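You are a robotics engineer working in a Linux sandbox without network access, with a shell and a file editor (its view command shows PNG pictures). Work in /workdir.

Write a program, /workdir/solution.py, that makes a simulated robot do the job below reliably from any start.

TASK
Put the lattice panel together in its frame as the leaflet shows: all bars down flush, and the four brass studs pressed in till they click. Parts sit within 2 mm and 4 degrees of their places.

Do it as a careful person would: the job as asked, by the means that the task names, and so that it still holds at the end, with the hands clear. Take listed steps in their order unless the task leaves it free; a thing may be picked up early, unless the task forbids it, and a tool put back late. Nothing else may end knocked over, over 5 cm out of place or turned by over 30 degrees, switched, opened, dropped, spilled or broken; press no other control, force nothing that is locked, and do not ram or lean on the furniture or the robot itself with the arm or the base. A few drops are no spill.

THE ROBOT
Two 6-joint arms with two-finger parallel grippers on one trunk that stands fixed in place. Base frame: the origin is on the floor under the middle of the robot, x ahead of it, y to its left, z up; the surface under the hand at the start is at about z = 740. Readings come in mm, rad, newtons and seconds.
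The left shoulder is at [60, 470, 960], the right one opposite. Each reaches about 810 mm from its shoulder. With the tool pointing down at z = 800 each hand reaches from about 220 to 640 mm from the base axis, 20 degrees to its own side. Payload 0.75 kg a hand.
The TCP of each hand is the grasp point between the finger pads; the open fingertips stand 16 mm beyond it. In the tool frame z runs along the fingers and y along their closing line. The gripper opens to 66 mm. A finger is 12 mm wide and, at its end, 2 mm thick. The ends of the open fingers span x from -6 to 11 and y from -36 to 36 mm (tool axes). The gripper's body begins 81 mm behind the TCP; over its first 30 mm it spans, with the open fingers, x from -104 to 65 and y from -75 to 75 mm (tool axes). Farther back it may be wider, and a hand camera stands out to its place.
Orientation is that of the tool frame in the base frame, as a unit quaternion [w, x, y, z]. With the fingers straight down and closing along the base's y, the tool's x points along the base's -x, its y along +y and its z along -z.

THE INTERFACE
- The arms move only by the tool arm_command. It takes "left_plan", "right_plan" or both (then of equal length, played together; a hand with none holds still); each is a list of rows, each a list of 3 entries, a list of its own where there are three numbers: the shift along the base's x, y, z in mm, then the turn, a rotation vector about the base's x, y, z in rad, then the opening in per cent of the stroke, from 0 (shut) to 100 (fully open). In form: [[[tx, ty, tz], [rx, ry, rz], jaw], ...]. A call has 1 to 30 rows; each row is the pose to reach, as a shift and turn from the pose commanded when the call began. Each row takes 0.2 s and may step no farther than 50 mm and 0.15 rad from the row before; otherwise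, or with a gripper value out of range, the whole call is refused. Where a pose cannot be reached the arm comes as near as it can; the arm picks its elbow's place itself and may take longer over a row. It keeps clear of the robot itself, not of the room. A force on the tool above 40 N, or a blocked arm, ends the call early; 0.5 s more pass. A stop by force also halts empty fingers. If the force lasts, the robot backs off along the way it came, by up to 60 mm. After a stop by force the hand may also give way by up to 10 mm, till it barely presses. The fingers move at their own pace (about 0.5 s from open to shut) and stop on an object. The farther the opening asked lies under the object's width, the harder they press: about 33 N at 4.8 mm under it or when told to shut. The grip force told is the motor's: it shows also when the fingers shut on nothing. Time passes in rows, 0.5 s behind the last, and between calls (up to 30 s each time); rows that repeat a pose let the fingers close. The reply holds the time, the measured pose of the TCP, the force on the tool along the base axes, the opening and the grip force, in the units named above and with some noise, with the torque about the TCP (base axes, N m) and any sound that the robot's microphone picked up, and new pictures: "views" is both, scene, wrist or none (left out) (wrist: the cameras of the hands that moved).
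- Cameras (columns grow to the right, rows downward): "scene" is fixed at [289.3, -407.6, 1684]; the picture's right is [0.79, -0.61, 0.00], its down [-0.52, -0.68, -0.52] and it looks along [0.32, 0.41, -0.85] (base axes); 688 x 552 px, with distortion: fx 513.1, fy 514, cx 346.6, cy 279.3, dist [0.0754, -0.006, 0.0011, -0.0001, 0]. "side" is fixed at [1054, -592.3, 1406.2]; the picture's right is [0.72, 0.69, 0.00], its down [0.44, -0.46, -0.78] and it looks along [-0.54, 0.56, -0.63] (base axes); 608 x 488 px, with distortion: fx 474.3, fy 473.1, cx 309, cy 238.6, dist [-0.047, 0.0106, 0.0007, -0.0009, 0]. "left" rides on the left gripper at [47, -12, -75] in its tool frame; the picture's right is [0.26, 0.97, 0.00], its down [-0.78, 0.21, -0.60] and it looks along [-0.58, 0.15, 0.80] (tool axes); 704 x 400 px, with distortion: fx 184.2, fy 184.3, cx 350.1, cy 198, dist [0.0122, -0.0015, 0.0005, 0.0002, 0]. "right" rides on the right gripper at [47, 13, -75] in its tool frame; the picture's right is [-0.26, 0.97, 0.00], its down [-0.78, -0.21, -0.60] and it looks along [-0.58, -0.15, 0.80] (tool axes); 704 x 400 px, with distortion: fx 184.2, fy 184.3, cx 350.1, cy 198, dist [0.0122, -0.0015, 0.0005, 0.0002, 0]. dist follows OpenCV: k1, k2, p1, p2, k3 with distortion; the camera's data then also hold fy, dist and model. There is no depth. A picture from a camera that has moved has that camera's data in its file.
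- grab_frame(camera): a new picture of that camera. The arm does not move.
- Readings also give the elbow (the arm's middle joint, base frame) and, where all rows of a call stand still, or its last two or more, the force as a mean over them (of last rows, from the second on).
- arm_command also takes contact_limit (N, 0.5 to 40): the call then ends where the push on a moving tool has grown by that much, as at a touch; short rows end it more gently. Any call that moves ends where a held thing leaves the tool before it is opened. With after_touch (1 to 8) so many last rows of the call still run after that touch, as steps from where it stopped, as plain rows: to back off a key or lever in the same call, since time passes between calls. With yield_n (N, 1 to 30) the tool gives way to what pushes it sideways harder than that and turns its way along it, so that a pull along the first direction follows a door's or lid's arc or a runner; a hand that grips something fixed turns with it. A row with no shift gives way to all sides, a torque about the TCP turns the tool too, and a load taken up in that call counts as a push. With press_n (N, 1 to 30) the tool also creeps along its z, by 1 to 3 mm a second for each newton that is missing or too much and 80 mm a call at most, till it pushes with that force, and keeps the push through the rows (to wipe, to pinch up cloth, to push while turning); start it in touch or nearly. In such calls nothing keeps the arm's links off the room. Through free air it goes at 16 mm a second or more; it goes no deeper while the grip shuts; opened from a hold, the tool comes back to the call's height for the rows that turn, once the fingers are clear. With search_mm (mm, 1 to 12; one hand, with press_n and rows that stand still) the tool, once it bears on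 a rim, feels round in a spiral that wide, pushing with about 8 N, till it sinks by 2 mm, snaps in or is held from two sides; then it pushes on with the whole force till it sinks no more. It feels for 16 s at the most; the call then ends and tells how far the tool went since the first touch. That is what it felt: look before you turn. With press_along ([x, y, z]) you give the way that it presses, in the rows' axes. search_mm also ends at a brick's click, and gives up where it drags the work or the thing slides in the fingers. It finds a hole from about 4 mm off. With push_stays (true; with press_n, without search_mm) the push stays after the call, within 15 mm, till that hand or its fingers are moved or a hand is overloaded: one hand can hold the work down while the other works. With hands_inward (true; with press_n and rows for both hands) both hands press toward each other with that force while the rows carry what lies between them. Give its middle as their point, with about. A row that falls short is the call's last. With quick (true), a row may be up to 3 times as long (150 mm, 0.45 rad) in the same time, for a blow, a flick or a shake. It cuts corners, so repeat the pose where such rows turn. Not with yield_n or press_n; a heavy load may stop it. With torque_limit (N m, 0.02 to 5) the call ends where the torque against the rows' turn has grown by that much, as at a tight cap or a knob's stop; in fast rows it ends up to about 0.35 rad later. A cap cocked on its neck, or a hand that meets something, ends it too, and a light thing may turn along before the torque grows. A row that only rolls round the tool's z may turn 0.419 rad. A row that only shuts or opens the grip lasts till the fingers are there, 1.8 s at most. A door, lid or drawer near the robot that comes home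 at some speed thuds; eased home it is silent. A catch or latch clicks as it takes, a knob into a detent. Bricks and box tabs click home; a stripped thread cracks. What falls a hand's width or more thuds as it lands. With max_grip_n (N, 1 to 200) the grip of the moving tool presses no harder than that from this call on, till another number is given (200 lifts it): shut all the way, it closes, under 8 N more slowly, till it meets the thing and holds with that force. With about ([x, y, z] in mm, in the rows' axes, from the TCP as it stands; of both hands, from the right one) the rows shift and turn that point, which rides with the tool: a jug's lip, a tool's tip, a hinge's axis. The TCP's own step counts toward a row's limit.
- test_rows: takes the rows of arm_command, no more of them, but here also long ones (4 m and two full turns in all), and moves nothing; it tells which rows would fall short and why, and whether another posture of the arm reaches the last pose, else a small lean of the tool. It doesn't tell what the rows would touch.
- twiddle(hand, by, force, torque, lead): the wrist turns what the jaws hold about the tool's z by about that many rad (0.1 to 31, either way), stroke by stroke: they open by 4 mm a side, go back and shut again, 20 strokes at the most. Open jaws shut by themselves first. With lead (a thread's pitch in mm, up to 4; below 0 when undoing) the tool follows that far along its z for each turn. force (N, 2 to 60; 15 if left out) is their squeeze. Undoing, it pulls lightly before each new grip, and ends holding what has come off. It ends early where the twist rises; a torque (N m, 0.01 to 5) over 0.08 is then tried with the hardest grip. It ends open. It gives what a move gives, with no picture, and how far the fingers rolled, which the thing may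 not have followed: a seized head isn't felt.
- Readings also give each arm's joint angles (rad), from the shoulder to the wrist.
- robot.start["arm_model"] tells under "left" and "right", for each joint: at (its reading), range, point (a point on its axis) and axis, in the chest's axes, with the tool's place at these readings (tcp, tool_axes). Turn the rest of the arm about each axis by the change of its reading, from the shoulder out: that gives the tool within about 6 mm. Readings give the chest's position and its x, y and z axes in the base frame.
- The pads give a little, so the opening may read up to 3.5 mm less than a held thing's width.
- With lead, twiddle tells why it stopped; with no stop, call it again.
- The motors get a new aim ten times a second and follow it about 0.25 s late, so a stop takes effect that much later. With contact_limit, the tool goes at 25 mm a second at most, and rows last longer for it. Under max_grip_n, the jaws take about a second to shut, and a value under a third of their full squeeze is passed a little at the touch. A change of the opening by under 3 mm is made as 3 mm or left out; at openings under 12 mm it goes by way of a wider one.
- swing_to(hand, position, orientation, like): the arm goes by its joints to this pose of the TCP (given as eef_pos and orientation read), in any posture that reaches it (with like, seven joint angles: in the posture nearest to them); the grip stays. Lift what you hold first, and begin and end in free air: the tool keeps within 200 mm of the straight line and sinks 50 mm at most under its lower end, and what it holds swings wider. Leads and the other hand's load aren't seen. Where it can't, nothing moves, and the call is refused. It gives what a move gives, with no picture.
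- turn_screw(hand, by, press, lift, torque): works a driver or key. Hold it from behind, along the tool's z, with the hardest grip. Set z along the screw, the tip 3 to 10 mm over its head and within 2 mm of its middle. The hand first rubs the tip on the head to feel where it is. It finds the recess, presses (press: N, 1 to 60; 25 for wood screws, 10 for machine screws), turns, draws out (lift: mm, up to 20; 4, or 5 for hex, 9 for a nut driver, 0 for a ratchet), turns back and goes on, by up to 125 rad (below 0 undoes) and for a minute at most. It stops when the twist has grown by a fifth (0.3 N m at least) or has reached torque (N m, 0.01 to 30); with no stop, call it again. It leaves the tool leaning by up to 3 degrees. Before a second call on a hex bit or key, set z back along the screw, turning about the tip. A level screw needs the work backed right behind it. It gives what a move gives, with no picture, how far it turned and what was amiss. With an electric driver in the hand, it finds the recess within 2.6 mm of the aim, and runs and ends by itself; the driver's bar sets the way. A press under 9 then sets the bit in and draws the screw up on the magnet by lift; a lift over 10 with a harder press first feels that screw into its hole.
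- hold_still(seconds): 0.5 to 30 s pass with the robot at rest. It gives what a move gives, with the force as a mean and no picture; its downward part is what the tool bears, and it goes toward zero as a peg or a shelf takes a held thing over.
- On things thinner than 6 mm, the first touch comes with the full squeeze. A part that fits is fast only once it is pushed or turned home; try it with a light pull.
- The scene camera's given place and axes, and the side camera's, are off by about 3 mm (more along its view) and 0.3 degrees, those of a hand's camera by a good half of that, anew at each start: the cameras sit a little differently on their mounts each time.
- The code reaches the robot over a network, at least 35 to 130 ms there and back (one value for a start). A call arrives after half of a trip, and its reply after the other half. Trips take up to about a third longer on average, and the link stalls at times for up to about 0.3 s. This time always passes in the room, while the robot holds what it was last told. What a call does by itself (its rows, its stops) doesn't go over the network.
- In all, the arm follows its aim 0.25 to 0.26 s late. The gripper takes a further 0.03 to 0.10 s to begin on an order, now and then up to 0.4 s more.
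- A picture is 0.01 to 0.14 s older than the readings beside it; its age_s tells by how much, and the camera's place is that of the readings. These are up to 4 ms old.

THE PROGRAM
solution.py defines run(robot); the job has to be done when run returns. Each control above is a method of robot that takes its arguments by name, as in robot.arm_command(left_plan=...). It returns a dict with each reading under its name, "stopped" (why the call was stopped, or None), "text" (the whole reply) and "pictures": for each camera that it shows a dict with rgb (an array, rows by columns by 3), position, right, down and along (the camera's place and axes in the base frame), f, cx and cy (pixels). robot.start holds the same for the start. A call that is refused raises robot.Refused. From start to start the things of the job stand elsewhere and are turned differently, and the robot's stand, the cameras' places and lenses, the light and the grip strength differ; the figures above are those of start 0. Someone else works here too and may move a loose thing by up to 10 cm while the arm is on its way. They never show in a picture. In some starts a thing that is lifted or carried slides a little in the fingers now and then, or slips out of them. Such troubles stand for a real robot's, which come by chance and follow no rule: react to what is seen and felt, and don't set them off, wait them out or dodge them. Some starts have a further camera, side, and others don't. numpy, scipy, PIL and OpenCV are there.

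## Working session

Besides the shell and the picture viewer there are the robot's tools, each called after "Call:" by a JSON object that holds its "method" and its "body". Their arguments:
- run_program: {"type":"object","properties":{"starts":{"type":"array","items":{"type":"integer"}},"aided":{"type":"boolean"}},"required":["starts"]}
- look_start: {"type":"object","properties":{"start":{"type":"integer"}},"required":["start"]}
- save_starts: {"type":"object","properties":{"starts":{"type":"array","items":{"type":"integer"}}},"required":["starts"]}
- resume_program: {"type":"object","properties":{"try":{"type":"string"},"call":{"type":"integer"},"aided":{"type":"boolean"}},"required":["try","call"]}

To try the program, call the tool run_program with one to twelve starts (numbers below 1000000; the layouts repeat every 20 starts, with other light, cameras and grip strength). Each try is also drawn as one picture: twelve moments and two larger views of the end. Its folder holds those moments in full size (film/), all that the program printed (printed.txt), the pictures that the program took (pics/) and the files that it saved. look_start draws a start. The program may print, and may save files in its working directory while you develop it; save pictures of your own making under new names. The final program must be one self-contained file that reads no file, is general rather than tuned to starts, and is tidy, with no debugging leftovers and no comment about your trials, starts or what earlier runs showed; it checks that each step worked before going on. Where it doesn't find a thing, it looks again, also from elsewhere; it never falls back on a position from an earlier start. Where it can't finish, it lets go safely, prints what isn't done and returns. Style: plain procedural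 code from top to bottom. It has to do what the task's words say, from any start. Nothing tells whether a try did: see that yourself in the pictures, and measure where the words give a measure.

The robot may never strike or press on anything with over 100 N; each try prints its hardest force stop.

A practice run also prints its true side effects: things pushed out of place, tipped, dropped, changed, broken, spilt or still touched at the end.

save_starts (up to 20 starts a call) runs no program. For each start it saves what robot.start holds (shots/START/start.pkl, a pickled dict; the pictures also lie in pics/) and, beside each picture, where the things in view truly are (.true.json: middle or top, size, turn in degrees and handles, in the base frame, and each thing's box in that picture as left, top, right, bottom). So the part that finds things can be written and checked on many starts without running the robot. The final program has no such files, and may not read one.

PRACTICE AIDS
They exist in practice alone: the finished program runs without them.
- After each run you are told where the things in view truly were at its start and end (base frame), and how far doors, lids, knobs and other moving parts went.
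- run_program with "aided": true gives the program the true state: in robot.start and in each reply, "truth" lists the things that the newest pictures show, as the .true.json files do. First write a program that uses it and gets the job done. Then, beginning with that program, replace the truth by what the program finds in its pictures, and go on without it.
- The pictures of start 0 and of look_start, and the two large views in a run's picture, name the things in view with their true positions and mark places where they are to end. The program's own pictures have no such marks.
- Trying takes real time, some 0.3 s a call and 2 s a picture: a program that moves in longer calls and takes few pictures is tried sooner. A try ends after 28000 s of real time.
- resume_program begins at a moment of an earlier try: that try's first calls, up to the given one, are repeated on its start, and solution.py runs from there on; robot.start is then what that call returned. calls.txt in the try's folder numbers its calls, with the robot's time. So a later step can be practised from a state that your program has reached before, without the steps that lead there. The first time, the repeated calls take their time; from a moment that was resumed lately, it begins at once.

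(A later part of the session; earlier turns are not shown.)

```bash
cd /workdir; cat runs/019_start1/trace.txt | sed 's/ F \[.*//' | cut -c1-170 | tail -n +13
```

```text
CARRY call 17 t 37 long [ 536.9 -181.6] -> [509.  40.] right side k=-2 lean=20 head=-0 cost 1.8
  look 19 r m0.81/1148 shift 0.5 2 | m0.73/339 x -0.1 y [ 0.  -0.7] z [0. 0.]
  settle 1 True [ 0.3  0.3 -0.7  0.3  0.3 -0.7]
  settle 1 True [ 0.4  0.1 -0.4  0.4  0.1 -0.4]
  gap 13.2
  look 27 r m0.84/827 shift 0.5 2 held m0.74/176 grip p [ 0.1 -0.   0.5] r [0. 4. 3.] | m0.74/176 x -1.0 y [-0.4  1.2] z [55.7 55.9]
  settle 0 True [-1.2  0.7 -2.6 -1.2 -0.1 -1.7]
  moved True x -4.6 y [-0.3  0. ] z [17.8 -0.9]
  moved True x 1.2 y [ 0.9 -0.3] z [15.   0.8]
  settle 2 True [-0.   0.8 -1.4 -0.   0.8 -1.4]
  moved True x 1.0 y [ 0.8 -1. ] z [0.3 1.1]
  look 34 r m0.83/691 shift 0.7 1 held m0.72/168 grip p [-0.3 -0.2  0.8] r [2. 5. 4.] | m0.72/168 x 0.0 y [ 0.5 -0.9] z [0.5 1.8]
  refit m0.72/166 x -0.0 y [ 0.5 -0.6] z [0.7 1.5]
seat True
  look 37 r m0.77/984 shift 0.8 1 | m0.72/292 x -0.3 y [ 0.  -0.4] z [0. 0.]
  refit m0.73/295 x -0.9 y [ 0.3 -0.6] z [ 1.5 -0.6]
  TRUTH [508.  41. 752.] yaw 90 tilt 0
CARRY call 38 t 65 long [ 616.3 -229.7] -> [551.  40.] right side k=-2 lean=35 head=-0 cost 4.3
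  look 40 r m0.88/1315 shift 0.7 2 | m0.72/236 x 0.8 y [-0.7 -0.9] z [0. 0.]
  settle 3 True [ 0.1 -0.8 -1.1  0.1 -0.8 -1.1]
  settle 3 True [-0.2  0.3  0.7 -0.2  0.3  0.7]
  gap 13.2
  look 52 r m0.82/988 shift 0.8 1 held m0.62/167 grip p [-1.4 -0.1 -0.4] r [-0. -0. -1.] | m0.62/167 x -5.5 y [-0.5 -1.2] z [49.4 48.3]
  settle 2 True [-0.1 -0.1 -0.6 -0.1 -0.4 -0.1]
  moved True x -3.8 y [-0.7 -0.5] z [17.4  0.5]
  moved True x 0.4 y [ 0.2 -2. ] z [15.1 -0.5]
  settle 0 True [ 0.1  0.3 -2.9  0.1  0.3 -2.9]
  moved True x 0.9 y [ 0.5 -1.9] z [-0.4  2.6]
  look 59 r m0.88/800 shift 0.5 1 held m0.73/144 grip p [-2.  -0.1  0.7] r [ 1. -6.  2.] | m0.73/144 x 0.0 y [ 0.4 -0.9] z [0.3 1.6]
  refit m0.74/144 x 0.1 y [ 0.4 -0.5] z [0.2 2. ]
seat True
  look 62 r m0.80/1030 shift 0.2 1 | m0.63/216 x -0.3 y [0.4 0.1] z [0. 0.]
  refit m0.63/216 x -0.4 y [0.4 0. ] z [ 0. -0.]
  TRUTH [550.  41. 752.] yaw 90 tilt 0
CARRY call 63 t 102 long [ 568.5 -280.7] -> [593.  40.] right tooth k=-2 lean=40 head=-90 cost 8.7
take failed gap 21.0
  TRUTH [ 568. -280.  752.] yaw -3 tilt 0
CARRY call 66 t 105 long [ 568. -280.] -> [593.  40.] right tooth k=-2 lean=40 head=-90 cost 8.7
take failed gap 33.0
  TRUTH [ 568. -280.  752.] yaw -3 tilt 0
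CARRY call 69 t 108 long [ 568. -280.] -> [593.  40.] right tooth k=-2 lean=40 head=-90 cost 8.7
take failed gap 33.0
  TRUTH [ 568. -280.  752.] yaw -3 tilt 0
CARRY call 72 t 111 long [ 568. -280.] -> [593.  40.] right tooth k=-2 lean=40 head=-90 cost 8.7
take failed gap 33.0
  MOVE FAILED
  TRUTH [ 568. -280.  752.] yaw -3 tilt 0
CARRY call 74 t 112 long [ 568. -280.] -> [393. -60.] right side k=0 lean=15 head=-0 cost 12.6
  look 76 r m0.88/1208 shift 1.1 2 | m0.79/337 x 0.5 y [ 0.2 -1.5] z [0. 0.]
  settle 0 True [-0.6  0.6 -1.3 -0.6  0.6 -1.3]
  settle 3 True [-0.2 -0.3 -1.1 -0.2 -0.3 -1.1]
  gap 13.2
  look 85 r m0.82/1052 shift 0.9 3 held m0.73/215 grip p [0.1 0.  0.6] r [-1.  4.  3.] | m0.73/215 x -1.5 y [-0.2  2.5] z [55.4 54.3]
  settle 0 True [-1.7  1.4 -2.6 -1.7  1.1 -0.8]
  look 90 r m0.81/1162 shift 0.1 1 | m0.70/273 x 0.7 y [-0.1 -0.7] z [0. 0.]
  TRUTH [392. -58. 752.] yaw 90 tilt 0
CARRY call 91 t 137 long [393.4 -59.3] -> [635.  40.] left tooth k=2 lean=35 head=-90 cost 6.5
  look 94 l m0.85/1478 shift 0.7 2 | m0.95/464 x 0.1 y [-0.1 -0.1] z [0. 0.]
  settle 0 True [ 1.6  1.  -2.   1.6  1.  -2. ]
  settle 0 True [-0.5 -0.5  0.4 -0.5 -0.5  0.4]
  gap 26.3
  look 100 l m0.82/1213 shift 1.1 2 held m0.77/409 grip p [-0.3  0.2 -0.5] r [ 1. 16. -1.] | m0.77/409 x 0.0 y [-4.1 -3.2] z [51.8 53.7]
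  settle 5 True [-0.5  1.1 -1.1 -0.5  1.1 -1.4]
  moved True x 2.9 y [-0.4  0.1] z [ 1.8 20.2]
  moved True x -1.9 y [-0.1  2.2] z [ 2.9 15.8]
  settle 1 True [-0.1  0.9 -0.1 -0.1  0.9 -0.1]
  moved True x -2.2 y [-0.4 -0.1] z [2.4 0.5]
  look 111 l m0.86/1059 shift 2.0 3 held m0.81/395 grip p [-0.2  0.1 -0.4] r [-5. 13.  0.] | m0.81/395 x -0.2 y [-0.1  0.4] z [3.7 0.4]
  refit m0.82/395 x -0.2 y [0.  0.2] z [3.8 0.3]
seat True
  look 114 l m0.90/1561 shift 0.3 2 | m0.86/463 x -0.4 y [0.1 0. ] z [0. 0.]
  refit m0.86/463 x -0.4 y [ 0.2 -0.1] z [ 0.1 -0.2]
  TRUTH [634.  39. 752.] yaw 90 tilt 0
CARRY call 115 t 173 short [385.  337.3] -> [572.  19.] left side k=2 lean=20 head=180 cost 5.7
  look 117 l m0.65/504 shift 0.9 2 | m0.62/199 x -0.6 y [-0.4  0.2] z [0. 0.]
  settle 1 True [ 0.2 -0.5 -0.1  0.2 -0.5 -0.1]
  settle 1 True [-1.1 -0.8 -0.2 -1.1 -0.8 -0.2]
  gap 13.2
  look 125 l m0.85/1874 shift 0.3 2 held m0.37/57 grip p [-0.6 -0.7 -1.1] r [-1.  2. -4.] | m0.37/57 x 2.1 y [1.1 1.7] z [58.8 59.3]
  settle 1 True [ 1.3 -0.5  0.5  1.3 -0.8 -0.3]
  moved True x 0.8 y [-0.4 -0.5] z [ 4.2 20.7]
  moved True x -1.6 y [-0.5 -1. ] z [ 3.  18.5]
  settle 1 True [-0.7 -0.7 -0.  -0.7 -0.7 -0. ]
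  moved True x -2.7 y [-0.  -0.2] z [10.   8.5]
  look 132 l m0.83/1574 shift 2.2 2 held m0.78/41 grip p [-0.2 -0.2 -1. ] r [1. 9. 1.] | m0.78/41 x -1.2 y [-0.3  0.2] z [12.8  9.6]
  refit m0.79/42 x -1.2 y [-0.3  0.2] z [13.1  9.6]
  settle 3 True [-0.2 -0.3 -0.2 -0.2 -0.7 -0.6]
  moved True x 1.1 y [-0.5 -0. ] z [ 4.1 21.1]
  moved True x -1.1 y [-1.3 -1.1] z [ 3.5 19.1]
  settle 5 False [-4.2 -2.  -0.9 -4.2 -2.  -0.9]
  moved True x -5.9 y [-2.1 -1.2] z [13.7 10.3]
  look 146 l m0.83/1673 shift 1.2 2 held m0.60/58 grip p [-1.6 -0.1 -0.5] r [ 0. 34.  1.] | m0.60/58 x -5.3 y [-1.5  0. ] z [18.1  9.7]
  refit m0.64/58 x -5.5 y [-1.3  0.1] z [20.6  9.5]
  settle 1 True [ 1.2  0.4 -0.2  1.2  0.8 -0.3]
  moved True x -0.1 y [-0.5 -0.2] z [ 2.5 19.7]
  moved False x -0.1 y [-0.5 -0.2] z [ 2.5 19.7]
  settle 0 True [ 0.  -1.   1.7  0.  -1.   1.7]
  moved True x -6.1 y [-0.3 -0.3] z [14.9 10.1]
  look 152 l m0.83/1680 shift 0.5 1 held m0.59/56 grip p [-2.4  0.  -0.4] r [ 1. 83.  2.] | m0.59/56 x -5.2 y [-0.   0.1] z [22.1  9.1]
  refit m0.65/60 x -5.7 y [0.4 0.1] z [27.9  8.5]
  MOVE FAILED
  settle 0 False [-9.2  2.4  3.7 -7.3  2.7 32.6]
  moved False x -4.6 y [1.9 1.5] z [49.3 30.4]
  moved False x -4.6 y [1.9 1.5] z [49.3 30.4]
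  settle 0 False [-3.1  2.4 11.8 -3.1  2.4 11.8]
  moved False x -4.6 y [1.9 1.5] z [49.3 30.4]
  look 154 l m0.83/1902 shift 0.4 1 held m0.58/65 grip p [-1.9  0.1 -0.5] r [ -0. 106.  -1.] | m0.58/65 x -4.9 y [2.2 1.8] z [48.1 30.5]
  refit m0.59/64 x -4.7 y [2.1 1.8] z [45.5 31.1]
seat False
  look 158 l m0.77/2081 shift 0.4 1 | m0.02/113 x 0.0 y [0. 0.] z [0. 0.]
  refit m0.06/146 x -0.1 y [-0.1 -0.1] z [12.  12.5]
  TRUTH [576.  23. 769.] yaw -180 tilt 54
NOT SEATED
```

```bash
cd /workdir; python3 ov.py 019_start1 /tmp/o.png 2.5 3 240,40,220,300 125r 132r 146r 125 132 146
```

```text
(no output)
```

View /tmp/o.png

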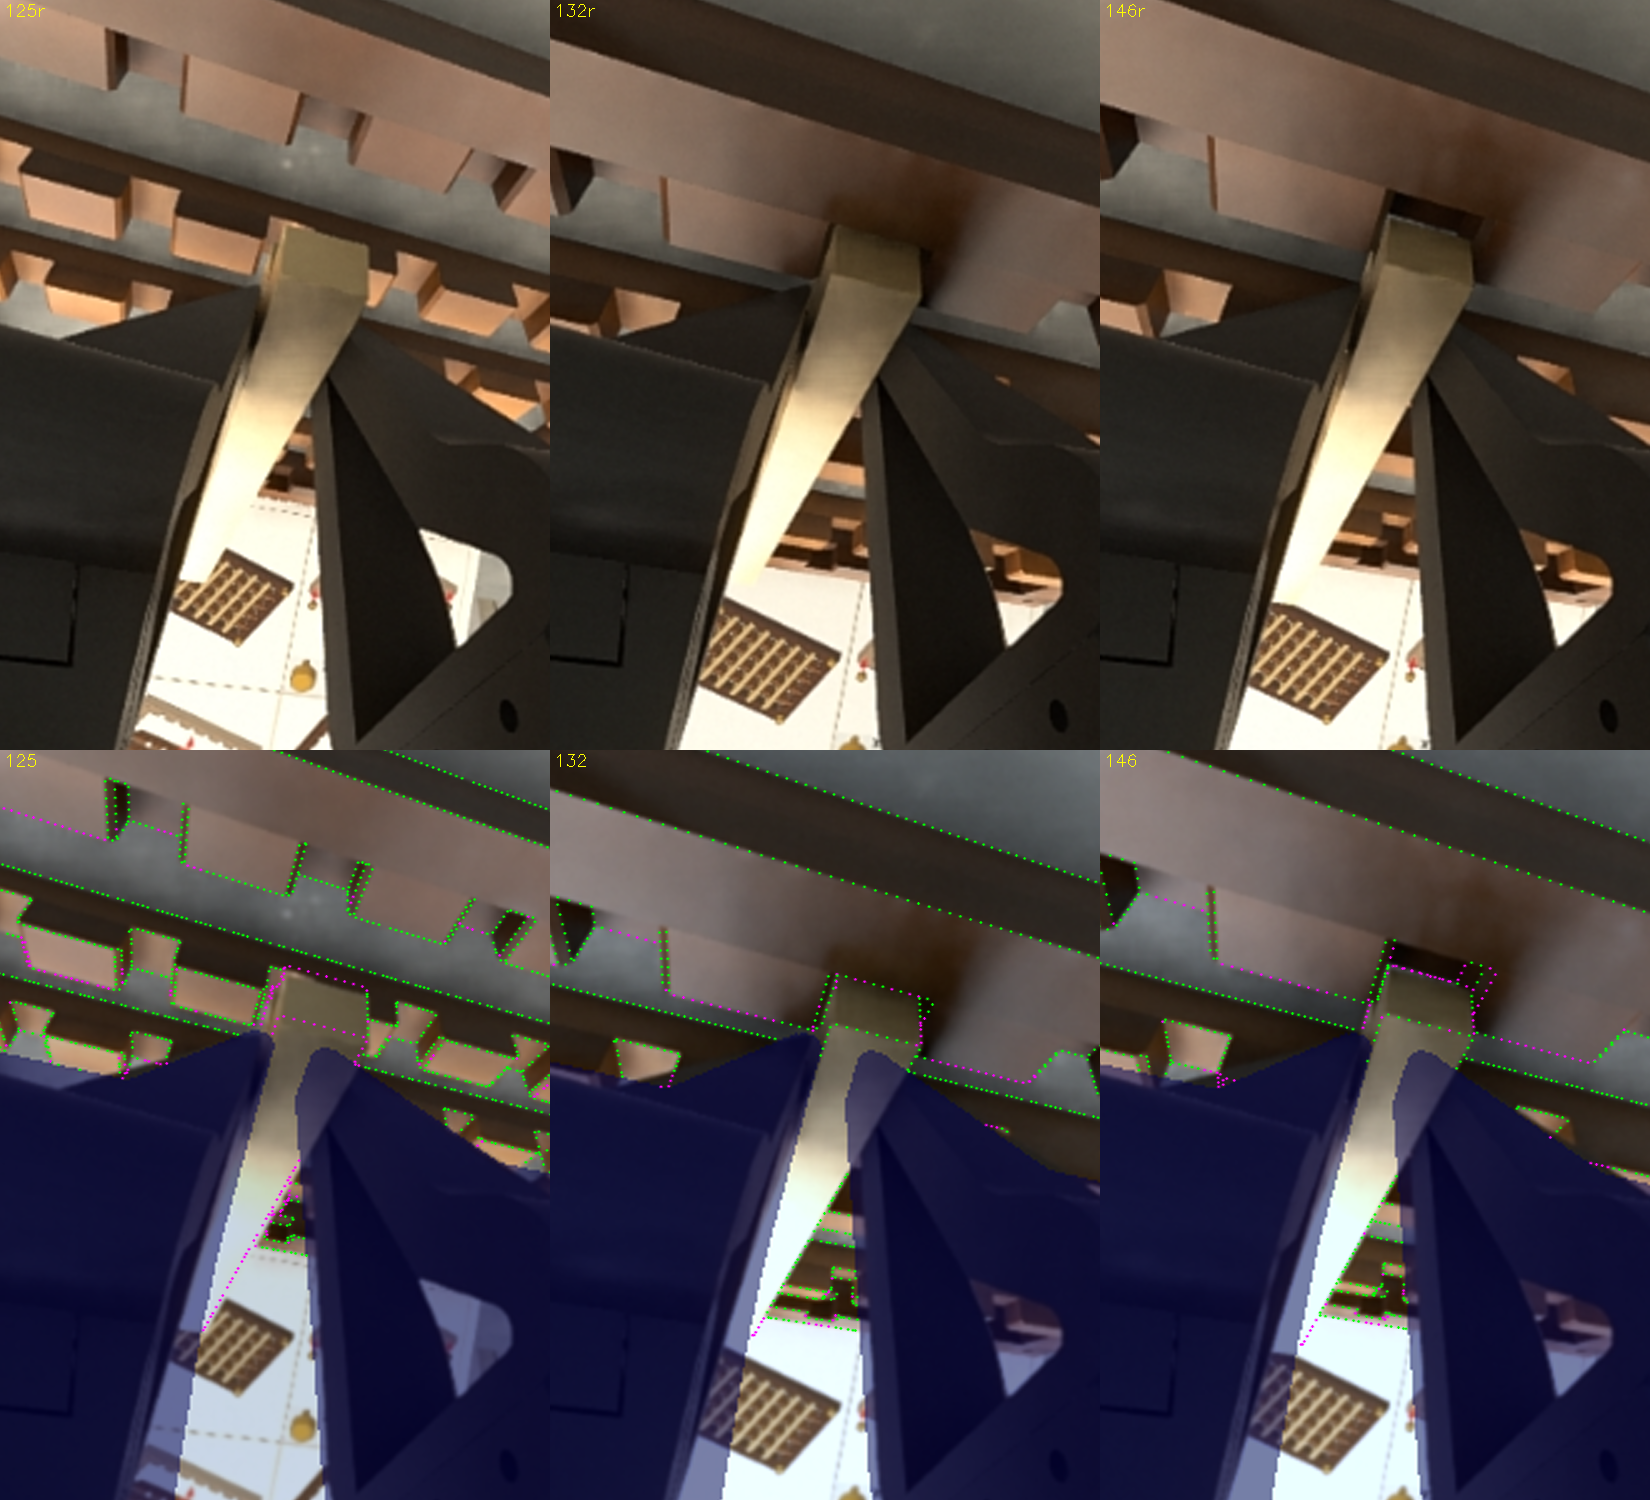

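```bash
cd /workdir && ls -la . src runs && wc -l src/*.py && cat src/00_head.py src/10_shapes.py src/20_vision.py
```

```text
.:
total 174504
drwxr-xr-x  7 agent agent      4096 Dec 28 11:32 .
drwxr-xr-x 22 root  root       4096 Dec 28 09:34 ..
-rw-r--r--  1 agent agent       476 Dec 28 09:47 an1.py
-rw-r--r--  1 agent agent      1116 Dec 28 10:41 an10.py
-rw-r--r--  1 agent agent      1258 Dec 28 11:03 an11.py
-rw-r--r--  1 agent agent      2339 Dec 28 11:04 an12.py
-rw-r--r--  1 agent agent       598 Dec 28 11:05 an13.py
-rw-r--r--  1 agent agent       435 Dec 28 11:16 an14.py
-rw-r--r--  1 agent agent      1423 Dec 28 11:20 an15.py
-rw-r--r--  1 agent agent      1352 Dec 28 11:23 an16.py
-rw-r--r--  1 agent agent      1448 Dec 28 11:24 an17.py
-rw-r--r--  1 agent agent      1122 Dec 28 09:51 an2.py
-rw-r--r--  1 agent agent      1206 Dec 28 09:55 an3.py
-rw-r--r--  1 agent agent       997 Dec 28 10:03 an4.py
-rw-r--r--  1 agent agent      3118 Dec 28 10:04 an5.py
-rw-r--r--  1 agent agent      1004 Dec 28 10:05 an6.py
-rw-r--r--  1 agent agent      2285 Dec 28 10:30 an7.py
-rw-r--r--  1 agent agent      1336 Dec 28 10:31 an8.py
-rw-r--r--  1 agent agent      1302 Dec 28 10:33 an9.py
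-rw-r--r--  1 agent agent       575 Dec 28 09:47 crop.py
-rw-r--r--  1 agent agent      2654 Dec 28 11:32 dev.py
-rw-r--r--  1 agent agent      5622 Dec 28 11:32 devtail.py
-rw-r--r--  1 agent agent      1529 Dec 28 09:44 exp1.py
-rw-r--r--  1 agent agent      2476 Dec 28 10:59 exp10.py
-rw-r--r--  1 agent agent      2339 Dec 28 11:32 exp11.py
-rw-r--r--  1 agent agent       971 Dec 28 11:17 exp12.py
-rw-r--r--  1 agent agent      2631 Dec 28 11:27 exp13.py
-rw-r--r--  1 agent agent       849 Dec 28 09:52 exp2.py
-rw-r--r--  1 agent agent       664 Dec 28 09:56 exp3.py
-rw-r--r--  1 agent agent      1666 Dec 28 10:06 exp4.py
-rw-r--r--  1 agent agent      1739 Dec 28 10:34 exp5.py
-rw-r--r--  1 agent agent      1995 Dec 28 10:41 exp6.py
-rw-r--r--  1 agent agent      1521 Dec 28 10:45 exp7.py
-rw-r--r--  1 agent agent      1541 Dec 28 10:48 exp8.py
-rw-r--r--  1 agent agent      1738 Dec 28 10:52 exp9.py
-rw-r--r--  1 agent agent 178410469 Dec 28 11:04 fitted.pkl
-rw-r--r--  1 agent agent      1804 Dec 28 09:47 kin.py
-rw-r--r--  1 agent agent      1798 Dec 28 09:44 lib0.py
-rw-r--r--  1 agent agent      3201 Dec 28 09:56 lib1.py
-rwxr-xr-x  1 agent agent       227 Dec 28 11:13 mk.sh
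-rw-r--r--  1 agent agent       641 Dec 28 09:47 mont.py
-rw-r--r--  1 agent agent      1218 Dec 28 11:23 ov.py
drwxr-xr-x  2 agent agent      4096 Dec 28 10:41 pics
drwxr-xr-x 23 agent agent      4096 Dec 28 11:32 runs
drwxr-xr-x 22 agent agent      4096 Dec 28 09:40 shots
-rw-r--r--  1 agent agent     54294 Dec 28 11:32 solution.py
drwxr-xr-x  2 agent agent      4096 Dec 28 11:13 src
-rw-r--r--  1 agent agent     16000 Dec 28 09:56 stair.npy
drwxr-xr-x  3 agent agent      4096 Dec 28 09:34 start0
-rw-r--r--  1 agent agent       810 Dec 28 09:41 summ.py
-rw-r--r--  1 agent agent       380 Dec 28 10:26 t1.py
-rw-r--r--  1 agent agent      1581 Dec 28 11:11 t2.py

runs:
total 92
drwxr-xr-x 23 agent agent 4096 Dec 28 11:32 .
drwxr-xr-x  7 agent agent 4096 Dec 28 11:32 ..
drwxr-xr-x  3 agent agent 4096 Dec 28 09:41 002_start1
drwxr-xr-x  4 agent agent 4096 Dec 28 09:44 003_start0
drwxr-xr-x  4 agent agent 4096 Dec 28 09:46 004_start0
drwxr-xr-x  4 agent agent 4096 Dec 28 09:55 005_start1
drwxr-xr-x  4 agent agent 4096 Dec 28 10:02 006_start2
drwxr-xr-x  4 agent agent 4096 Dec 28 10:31 007_start15
drwxr-xr-x  4 agent agent 4096 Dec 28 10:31 007_start3
drwxr-xr-x  4 agent agent 4096 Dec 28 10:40 008_start3
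drwxr-xr-x  4 agent agent 4096 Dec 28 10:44 009_start3
drwxr-xr-x  4 agent agent 4096 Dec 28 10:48 010_start3
drwxr-xr-x  4 agent agent 4096 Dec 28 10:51 011_start3
drwxr-xr-x  4 agent agent 4096 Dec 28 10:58 012_start0
drwxr-xr-x  4 agent agent 4096 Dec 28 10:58 012_start1
drwxr-xr-x  4 agent agent 4096 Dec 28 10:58 012_start3
drwxr-xr-x  4 agent agent 4096 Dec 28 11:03 013_start1
drwxr-xr-x  4 agent agent 4096 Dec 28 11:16 014_start1
drwxr-xr-x  4 agent agent 4096 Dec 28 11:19 015_start1
drwxr-xr-x  4 agent agent 4096 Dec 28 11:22 016_start1
drwxr-xr-x  4 agent agent 4096 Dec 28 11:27 017_start1
drwxr-xr-x  4 agent agent 4096 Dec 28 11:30 018_start1
drwxr-xr-x  4 agent agent 4096 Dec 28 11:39 019_start1

src:
total 72
drwxr-xr-x 2 agent agent  4096 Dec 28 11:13 .
drwxr-xr-x 7 agent agent  4096 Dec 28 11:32 ..
-rw-r--r-- 1 agent agent  1574 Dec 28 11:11 00_head.py
-rw-r--r-- 1 agent agent  4890 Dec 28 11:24 10_shapes.py
-rw-r--r-- 1 agent agent 12944 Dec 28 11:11 20_vision.py
-rw-r--r-- 1 agent agent  9692 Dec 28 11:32 30_arms.py
-rw-r--r-- 1 agent agent  3792 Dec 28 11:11 40_look.py
-rw-r--r-- 1 agent agent  8651 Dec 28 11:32 50_plan.py
-rw-r--r-- 1 agent agent  4790 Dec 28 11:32 60_bars.py
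   66 src/00_head.py
  101 src/10_shapes.py
  224 src/20_vision.py
  196 src/30_arms.py
   74 src/40_look.py
  165 src/50_plan.py
  112 src/60_bars.py
  938 total
"""Assemble the lattice panel: long bars, short bars, then the four studs.

Lengths are in mm, angles in rad unless a name or comment says degrees. A pose is
a 4 x 4 matrix in the base frame.
"""
from itertools import product

import cv2
import numpy as np
from scipy.spatial import ConvexHull
from scipy.spatial.transform import Rotation

HANDS = ("left", "right")
UP = np.array([0.0, 0.0, 1.0])


# ---------------------------------------------------------------- poses

def turn(vector):
    return Rotation.from_rotvec(vector).as_matrix()


def turn_vector(matrix):
    return Rotation.from_matrix(matrix).as_rotvec()


def pose_of(position, axes=np.eye(3)):
    pose = np.eye(4)
    pose[:3, :3], pose[:3, 3] = axes, position
    return pose


def flat_pose(x, y, z, yaw):
    return pose_of([x, y, z], turn(UP * yaw))


def inverse(pose):
    return pose_of(-pose[:3, :3].T @ pose[:3, 3], pose[:3, :3].T)


def apply(pose, points):
    return np.asarray(points, float) @ pose[:3, :3].T + pose[:3, 3]


def nudged(pose, step):
    """The pose shifted by step[:3] and turned about its own origin by step[3:]."""
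    return pose_of(pose[:3, 3] + step[:3], turn(step[3:]) @ pose[:3, :3])


def raised(pose, height):
    return pose_of(pose[:3, 3] + UP * height, pose[:3, :3])


def difference(goal, pose):
    """The step that nudges pose onto goal."""
    return np.r_[goal[:3, 3] - pose[:3, 3], turn_vector(goal[:3, :3] @ pose[:3, :3].T)]


def yaw_of(pose):
    return np.arctan2(pose[1, 0], pose[0, 0])


def length(vector):
    return float(np.linalg.norm(vector))


# ---------------------------------------------------------------- the parts

TABLE_Z = 740.0
PITCH = 42.0                    # from one bar of the lattice to the next
HEIGHT, WIDTH = 24.0, 14.0      # section of a bar
NOTCH, CHAMFER = 14.4, 1.5
RAIL, TENON = 26.0, 12.0
LONG_PLACES = PITCH * (np.arange(4) - 1.5)
SHORT_PLACES = PITCH * (np.arange(6) - 2.5)
INNER = np.array([140.0, 98.0])     # half the frame's opening
HEAD_RADIUS, HEAD_HEIGHT, PIN_RADIUS, PIN_LENGTH = 10.3, 14.0, 3.0, 14.0

# Brightness of an upturned face against the table's, and how far the colour leans to red.
LOOKS = {"table": (1.0, 0.0), "frame": (0.8, 0.3), "teak": (1.0, 0.38), "ash": (1.7, 0.2),
         "brass": (1.0, 0.65), "pine": (1.2, 0.3)}


def block(xs, ys, zs):
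    return np.array([[x, y, z] for x in xs for y in ys for z in zs], float)


def tooth(x0, x1, ys, root, tip, chamfers=(CHAMFER, CHAMFER)):
    """A block between two notches; the edges of its tip that face them are chamfered."""
    back = np.sign(root - tip)
    outline = [(x0, root), (x1, root), (x0, tip + back * chamfers[0]), (x0 + chamfers[0], tip),
               (x1, tip + back * chamfers[1]), (x1 - chamfers[1], tip)]
    return np.array([[x, y, z] for x, z in outline for y in ys], float)


def teeth(places, end, ys, root, tip, end_chamfer=0.0):
    starts, stops = np.r_[-end, places + NOTCH / 2], np.r_[places - NOTCH / 2, end]
    return [tooth(a, b, ys, root, tip, (end_chamfer if a == -end else CHAMFER, end_chamfer if b == end else CHAMFER))
            for a, b in zip(starts, stops)]


def lathe(outline, sides=20):
    angles = np.arange(sides) * 2 * np.pi / sides
    return np.array([[r * np.cos(a), r * np.sin(a), z] for r, z in outline for a in angles])


def shape_of(pieces, look, spacing=1.5):
    """A union of convex pieces: their planes for ray casting, and points along their edges."""
    planes, edges = [], []
    for corners in pieces:
        hull = ConvexHull(corners)
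        planes.append(np.unique(hull.equations.round(6), axis=0))
        for i, neighbours in enumerate(hull.neighbors):
            for k, j in enumerate(neighbours):
                n, m = hull.equations[i, :3], hull.equations[j, :3]
                if i < j and n @ m < 0.9999:
                    a, b = corners[np.delete(hull.simplices[i], k)]
                    count = max(1, int(length(b - a) / spacing))
                    edges += [np.r_[a + (b - a) * (s + 0.5) / count, (b - a) / length(b - a), n, m, length(b - a) / count]
                              for s in range(count)]
    most = max(len(p) for p in planes)
    edges = np.array(edges)
    return {"planes": np.array([np.resize(p, (most, 4)) for p in planes]), "look": look,
            "low": np.array([p.min(0) for p in pieces]), "high": np.array([p.max(0) for p in pieces]),
            "points": edges[:, :3], "tangents": edges[:, 3:6], "faces": edges[:, 6:12].reshape(-1, 2, 3),
            "spans": edges[:, 12], "lottery": np.arange(len(edges)) * 0.618034 % 1}


def frame_shape():
    """The frame's x runs along the long bars; its origin is at half its height."""
    pieces, h = [], HEIGHT / 2
    for axis, places in ((0, SHORT_PLACES), (1, LONG_PLACES)):
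        along, out = INNER[axis], INNER[1 - axis]
        ends = (-along - RAIL * (axis == 0), along + RAIL * (axis == 0))
        rail = [block(ends, (out + TENON + 0.3, out + RAIL), (-h, h)), block(ends, (out, out + TENON + 0.3), (-h, 0))]
        rail += teeth(places, ends[1], (out, out + TENON + 0.3), 0, h)
        for side in (1, -1):
            pieces += [(p * [1, side, 1])[:, [axis, 1 - axis, 2]] for p in rail]
    return shape_of(pieces, "frame")


def long_bar_shape():
    ys, h = (-WIDTH / 2, WIDTH / 2), HEIGHT / 2
    return shape_of([tooth(0.3 - INNER[0], INNER[0] - 0.3, ys, 0, -h)] + teeth(SHORT_PLACES, INNER[0] + TENON, ys, 0, h), "teak")


def short_bar_shape():
    ys, h, end = (-WIDTH / 2, WIDTH / 2), HEIGHT / 2, INNER[1] + TENON
    return shape_of([block((-end, end), ys, (0, h))] + teeth(LONG_PLACES, INNER[1] - 0.3, ys, 0, -h, CHAMFER), "ash")


def stud_shape():
    """The stud's origin is the middle of its head's underside."""
    head = lathe([(HEAD_RADIUS, 0)] + [(HEAD_RADIUS * r, HEAD_HEIGHT - 4.5 * r * r) for r in (1, 0.7, 0.25)])
    pin = lathe([(PIN_RADIUS, 0), (PIN_RADIUS, 2 - PIN_LENGTH), (PIN_RADIUS - 1, -PIN_LENGTH)])
    return shape_of([head, pin], "brass", 0.8)


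SHAPES = {"frame": frame_shape(), "long": long_bar_shape(), "short": short_bar_shape(), "stud": stud_shape(),
          "holder": shape_of([block((-100, 100), (-18, 18), (-18, 0))], "pine")}

# One shut finger in the tool's axes: blade, knuckle and root.
FINGER = [np.vstack([block((-4, 7), (0, 2), (17,)), block((-23, 22), (6, 26), (-52,))]),
          lathe([(12, 6), (12, 26)], 12)[:, [0, 2, 1]] + [15, 0, -47],
          block((-22, 20), (6, 25), (-50, -68, -81))]


# ---------------------------------------------------------------- cameras and model fitting

def camera_of(picture):
    axes = np.array([picture["right"], picture["down"], picture["along"]], float).T
    rgb = cv2.GaussianBlur(picture["rgb"].astype(np.float32), (0, 0), 0.6)
    total = rgb.sum(2)
    grey = (np.ptp(rgb, axis=2) < 0.12 * total) & (total > 0.6 * np.percentile(total, 60)) & (rgb.max(2) < 245)
    table = np.median(rgb[grey], axis=0) if grey.sum() > 500 else np.full(3, 130.0)
    return {"pose": pose_of(picture["position"], Rotation.from_matrix(axes).as_matrix()),
            "focal": np.array([picture["f"], picture.get("fy", picture["f"])]),
            "centre": np.array([picture["cx"], picture["cy"]]), "dist": picture.get("dist", np.zeros(5)),
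            "image": (rgb / table).astype(np.float32), "hidden": np.zeros(rgb.shape[:2], bool)}


def project(camera, points):
    """Pixels of points that are given in the camera's own axes."""
    depth = np.maximum(points[..., 2], 1e-3)
    x, y = np.clip(points[..., 0] / depth, -2.6, 2.6), np.clip(points[..., 1] / depth, -2.6, 2.6)
    k1, k2, p1, p2, k3 = camera["dist"]
    r2 = x * x + y * y
    radial = 1 + r2 * (k1 + r2 * (k2 + r2 * k3))
    u = x * radial + 2 * p1 * x * y + p2 * (r2 + 2 * x * x)
    v = y * radial + p1 * (r2 + 2 * y * y) + 2 * p2 * x * y
    return np.stack([u, v], -1) * camera["focal"] + camera["centre"]


def in_view(camera, pixels):
    rows, columns = camera["hidden"].shape
    u, v = pixels[..., 0].round().astype(int), pixels[..., 1].round().astype(int)
    inside = (u > 2) & (u < columns - 3) & (v > 2) & (v < rows - 3)
    return inside & ~camera["hidden"][v.clip(0, rows - 1), u.clip(0, columns - 1)]


def hide(camera, points, margin):
    """Mark the outline of a convex thing as hiding what lies behind it."""
    points = apply(inverse(camera["pose"]), points)
    points = points[points[:, 2] > 3]
    if len(points) > 2:
        mask = np.zeros(camera["hidden"].shape, np.uint8)
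        outline = cv2.convexHull(project(camera, points).round().astype(np.int32))
        cv2.fillConvexPoly(mask, outline, 1)
        cv2.polylines(mask, [outline], True, 1, 2 * margin)
        camera["hidden"] |= mask > 0


def hide_fingers(camera, tool, opening):
    for piece in FINGER:
        for side in (1, -1):
            hide(camera, apply(tool, (piece + [0, opening / 2, 0]) * [1, side, 1]), 4)


def sample(image, pixels):
    pixels = pixels.astype(np.float32)
    return cv2.remap(image, pixels[..., 0], pixels[..., 1], cv2.INTER_LINEAR, borderMode=cv2.BORDER_REPLICATE)


def tone(rgb):
    """Log brightness and (weighted) redness of colours that are relative to the table's."""
    redness = (rgb[..., 0] - rgb[..., 2]) / (rgb[..., 0] + rgb[..., 2] + 0.08)
    return np.stack([np.log(rgb.mean(-1) + 0.04), 2.5 * redness], -1)


def cast(origin, rays, things):
    """For each ray: how far it gets, the thing it meets (-1: the table) and that face's normal."""
    far = np.where(rays[:, 2] < -1e-6, (TABLE_Z - origin[2]) / np.minimum(rays[:, 2], -1e-6), 1e6)
    met, normals = np.full(len(rays), -1), np.tile(UP, (len(rays), 1))
    for index, thing in enumerate(things):
        shape, axes = SHAPES[thing["kind"]], thing["pose"][:3, :3]
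        start, way = apply(inverse(thing["pose"]), origin), rays @ axes + 1e-9
        a, b = (shape["low"].min(0) - start) / way, (shape["high"].max(0) - start) / way
        near = np.flatnonzero(np.minimum(a, b).max(1).clip(0) < np.maximum(a, b).min(1))
        a, b = (shape["low"] - start) / way[near, None], (shape["high"] - start) / way[near, None]
        ray, piece = np.nonzero(np.minimum(a, b).max(2).clip(0) < np.maximum(a, b).min(2))
        ray, planes = near[ray], shape["planes"][piece]
        slope = np.einsum("nkj,nj->nk", planes[..., :3], way[ray])
        crossing = -(planes[..., :3] @ start + planes[..., 3]) / slope
        entries = np.where(slope < 0, crossing, -np.inf)
        entry = entries.max(1)
        hit = np.flatnonzero((entry > 0) & (entry < np.where(slope > 0, crossing, np.inf).min(1)) & (entry < far[ray]))
        hit = hit[np.argsort(-entry[hit])]
        far[ray[hit]], met[ray[hit]] = entry[hit], index
        normals[ray[hit]] = planes[hit, entries[hit].argmax(1), :3] @ axes.T
    return far, met, normals


def expected_tone(things, met, normals):
    looks = np.array([LOOKS[SHAPES[t["kind"]]["look"]] for t in things] + [LOOKS["table"]])[met]
    shade = np.where(looks[:, 1] > 0.6, 0.9, 0.42 + 0.58 * normals[:, 2].clip(0) ** 1.5)
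    return np.stack([np.log(looks[:, 0] * shade + 0.04), 2.5 * looks[:, 1]], -1)


def edge_points(camera, things, gap=4.0):
    """Points on the edges that the camera should see, with the change of tone across each."""
    eye, to_camera = camera["pose"][:3, 3], inverse(camera["pose"])
    found = [np.zeros((0, 9))]
    for index, thing in enumerate(things):
        if thing.get("unsure") or thing.get("backdrop"):
            continue
        shape, placed = SHAPES[thing["kind"]], to_camera @ thing["pose"]
        points = apply(placed, shape["points"])
        facing = np.einsum("nkj,nj->nk", shape["faces"] @ placed[:3, :3].T, points) < 0
        crease = (shape["faces"][:, 0] * shape["faces"][:, 1]).sum(1) < 0.8
        keep = np.flatnonzero((points[:, 2] > 12) & ((facing[:, 0] != facing[:, 1]) | (facing[:, 0] & crease)))
        pixels = project(camera, points[keep])
        along = project(camera, points[keep] + 0.1 * shape["tangents"][keep] @ placed[:3, :3].T) - pixels
        size = np.linalg.norm(along, axis=1) + 1e-9
        ok = in_view(camera, pixels) & (shape["lottery"][keep] * gap < 10 * size * shape["spans"][keep])
        found.append(np.c_[np.full(len(keep), index), shape["points"][keep], points[keep], along[:, ::-1] * [-1, 1] / size[:, None]][ok])
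    found = np.vstack(found)
    owner, points, across = found[:, 0].astype(int), found[:, 4:7], found[:, 7:9]
    aside = np.c_[across / camera["focal"], np.zeros(len(found))] * points[:, 2:]
    rays = np.vstack([points, points - aside, points + aside]) @ camera["pose"][:3, :3].T
    far, met, normals = cast(eye, rays, things)
    tones = expected_tone(things, met, normals).reshape(3, -1, 2)
    step, met = tones[2] - tones[1], met.reshape(3, -1)
    unsure = np.array([bool(t.get("unsure")) for t in things] + [False])
    ok = (far[:len(found)] > 1 - 0.4 / np.linalg.norm(points, axis=1)) & (np.linalg.norm(step, axis=1) > 0.25)
    ok &= ((met[1] == owner) | (met[2] == owner)) & ~unsure[met[1]] & ~unsure[met[2]]
    return {"owner": owner[ok], "local": found[ok, 1:4], "across": across[ok], "step": step[ok], "tones": tones[1:, ok]}


def edge_profiles(camera, edges, pixels, reach):
    """How well each pixel across each edge point looks like that edge, and where its steepest spot is."""
    offsets = np.arange(-reach - 3, reach + 4)
    across = edges["across"][:, None]
    line = pixels[:, None] + offsets[None, :, None] * across
    rgb = sum(sample(camera["image"], line + k * across[..., ::-1] * [-1, 1]) for k in (-1, 0, 1)) / 3
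    slope = np.linalg.norm(rgb[:, 2:] - rgb[:, :-2], axis=2)
    before, here, after = slope[:, 1:-3], slope[:, 2:-2], slope[:, 3:-1]
    tones = tone(rgb)
    change = (tones[:, 5:-1] + tones[:, 4:-2] - tones[:, 2:-4] - tones[:, 1:-5]) / 2
    size = np.linalg.norm(change, axis=2) + 1e-6
    wanted = np.linalg.norm(edges["step"], axis=1)[:, None]
    agreement = np.einsum("nsj,nj->ns", change, edges["step"]) / size / wanted
    score = ((agreement - 0.3) / 0.5).clip(0, 1) * (size / (0.45 * wanted)).clip(0, 1) ** 2
    score *= (here >= before) & (here > after) & in_view(camera, line[:, 3:-3])
    exact = offsets[3:-3] + 0.5 * (after - before) / np.maximum(2 * here - before - after, 1e-6)
    return score, exact


def edge_pixels(camera, things, edges):
    poses = np.array([t["pose"] for t in things])[edges["owner"]]
    arms = np.einsum("nij,nj->ni", poses[:, :3, :3], edges["local"])
    points = apply(inverse(camera["pose"]), arms + poses[:, :3, 3])
    return project(camera, points), points, arms


def fit(camera, things, spread, reaches=(14, 10, 7, 5, 3, 2, 2)):
    """Move the camera and the things till their edges lie on the picture's.

    spread is a 6 x k matrix whose columns are the likely errors of the camera's pose; a thing's own
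    "spread" is the same for it, and a thing that is "held" rides with the camera. Each thing gets
    "seen" (edge points in view) and "match" (the share of them that the picture bears out).
    """
    movers = [camera] + things
    bases = [spread] + [t.get("spread", np.zeros((6, 0))) for t in things]
    first = np.cumsum([0] + [b.shape[1] for b in bases])
    held = np.array([bool(t.get("held")) for t in things])
    state, stiffness = np.zeros(first[-1]), np.eye(first[-1])
    for reach in reaches:
        edges = edge_points(camera, things, 4.0 if reach < 6 else 7.0)
        owner = edges["owner"]
        if len(owner) == 0:
            break
        start = edge_pixels(camera, things, edges)[0]
        score, exact = edge_profiles(camera, edges, start, reach + 1)
        for width in np.array([0.7, 0.5, 0.35, 0.3]) * reach:
            pixels, points, arms = edge_pixels(camera, things, edges)
            misses = exact - ((pixels - start) * edges["across"]).sum(1)[:, None]
            weights = score * np.exp(-0.5 * (misses / width) ** 2)
            rows, best = np.arange(len(owner)), weights.argmax(1)
            miss, weight = misses[rows, best], weights[rows, best] / (2.0 * width) ** 2
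            pull = edges["across"] * camera["focal"] / points[:, 2:]
            pull = np.c_[pull, -(pull * points[:, :2]).sum(1) / points[:, 2]] @ camera["pose"][:3, :3].T
            rays = points @ camera["pose"][:3, :3].T
            jacobian = np.zeros((len(owner), first[-1]))
            jacobian[:, :first[1]] = -(np.c_[pull, np.cross(rays, pull)] * ~held[owner, None]) @ spread
            for index in range(len(things)):
                mine = owner == index
                jacobian[mine, first[index + 1]:first[index + 2]] = np.c_[pull[mine], np.cross(arms[mine], pull[mine])] @ bases[index + 1]
            stiffness = jacobian.T @ (jacobian * weight[:, None]) + np.eye(first[-1])
            change = np.linalg.solve(stiffness, jacobian.T @ (weight * miss) - state)
            state += change
            before = inverse(camera["pose"])
            for mover, basis, a, b in zip(movers, bases, first, first[1:]):
                if mover.get("held"):
                    mover["pose"] = camera["pose"] @ before @ mover["pose"]
                mover["pose"] = nudged(mover["pose"], basis @ change[a:b])
    covariance = np.linalg.inv(stiffness)
    good = np.zeros(0, bool) if len(owner) == 0 else (np.abs(miss) < 1.0) & (score[rows, best] > 0.3)
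    for index, (mover, basis, a, b) in enumerate(zip(movers, bases, first, first[1:])):
        mine = (owner == index - 1) if index else np.ones(len(owner), bool)
        mover["seen"], mover["match"] = int(mine.sum()), good[mine].sum() / max(mine.sum(), 1)
        mover["doubt"] = basis @ covariance[a:b, a:b] @ basis.T


def best_steps(camera, things, mover, spread, count=3):
    """Nudges of the camera or of one thing, out of many within the spread, that suit the picture best."""
    edges = edge_points(camera, things, 6.0)
    mine = np.flatnonzero([mover is things[i] or (mover is camera and not things[i].get("held")) for i in edges["owner"]])
    if len(mine) < 8:
        return [np.zeros(6)]
    edges = {key: edges[key][mine[::1 + len(mine) // 260]] for key in ("owner", "local", "across", "step")}
    _, points, arms = edge_pixels(camera, things, edges)
    axes, dice = camera["pose"][:3, :3], np.random.default_rng(0)
    levers = points @ axes.T if mover is camera else arms
    tones, wanted = tone(camera["image"]), edges["step"] / (edges["step"] ** 2).sum(1)[:, None]
    tries = dice.normal(size=(2400, spread.shape[1]))
    for blur, scatter in ((2.5, 0.3), (2.0, 0.15), (1.3, 0.07), (1.0, 0.0)):
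        steps = tries @ spread.T * (-1 if mover is camera else 1)
        moved = points + (steps[:, None, :3] + np.cross(steps[:, None, 3:], levers)) @ axes
        pixels, soft = project(camera, moved), cv2.GaussianBlur(tones, (0, 0), blur)
        change = sample(soft, pixels + 1.3 * blur * edges["across"]) - sample(soft, pixels - 1.3 * blur * edges["across"])
        scores = np.where(in_view(camera, pixels), (change * wanted).sum(2).clip(-0.2, 0.6), 0.1).mean(1)
        tries = tries[np.argsort(0.002 * (tries ** 2).sum(1) - scores)]
        if scatter:
            tries = np.repeat(tries[:50], 20, axis=0) + scatter * dice.normal(size=(1000, spread.shape[1]))
    chosen = [tries[0]]
    for candidate in tries[:500]:
        if len(chosen) < count and min(length(candidate - c) for c in chosen) > 0.8:
            chosen.append(candidate)
    return [spread @ c for c in chosen]
```

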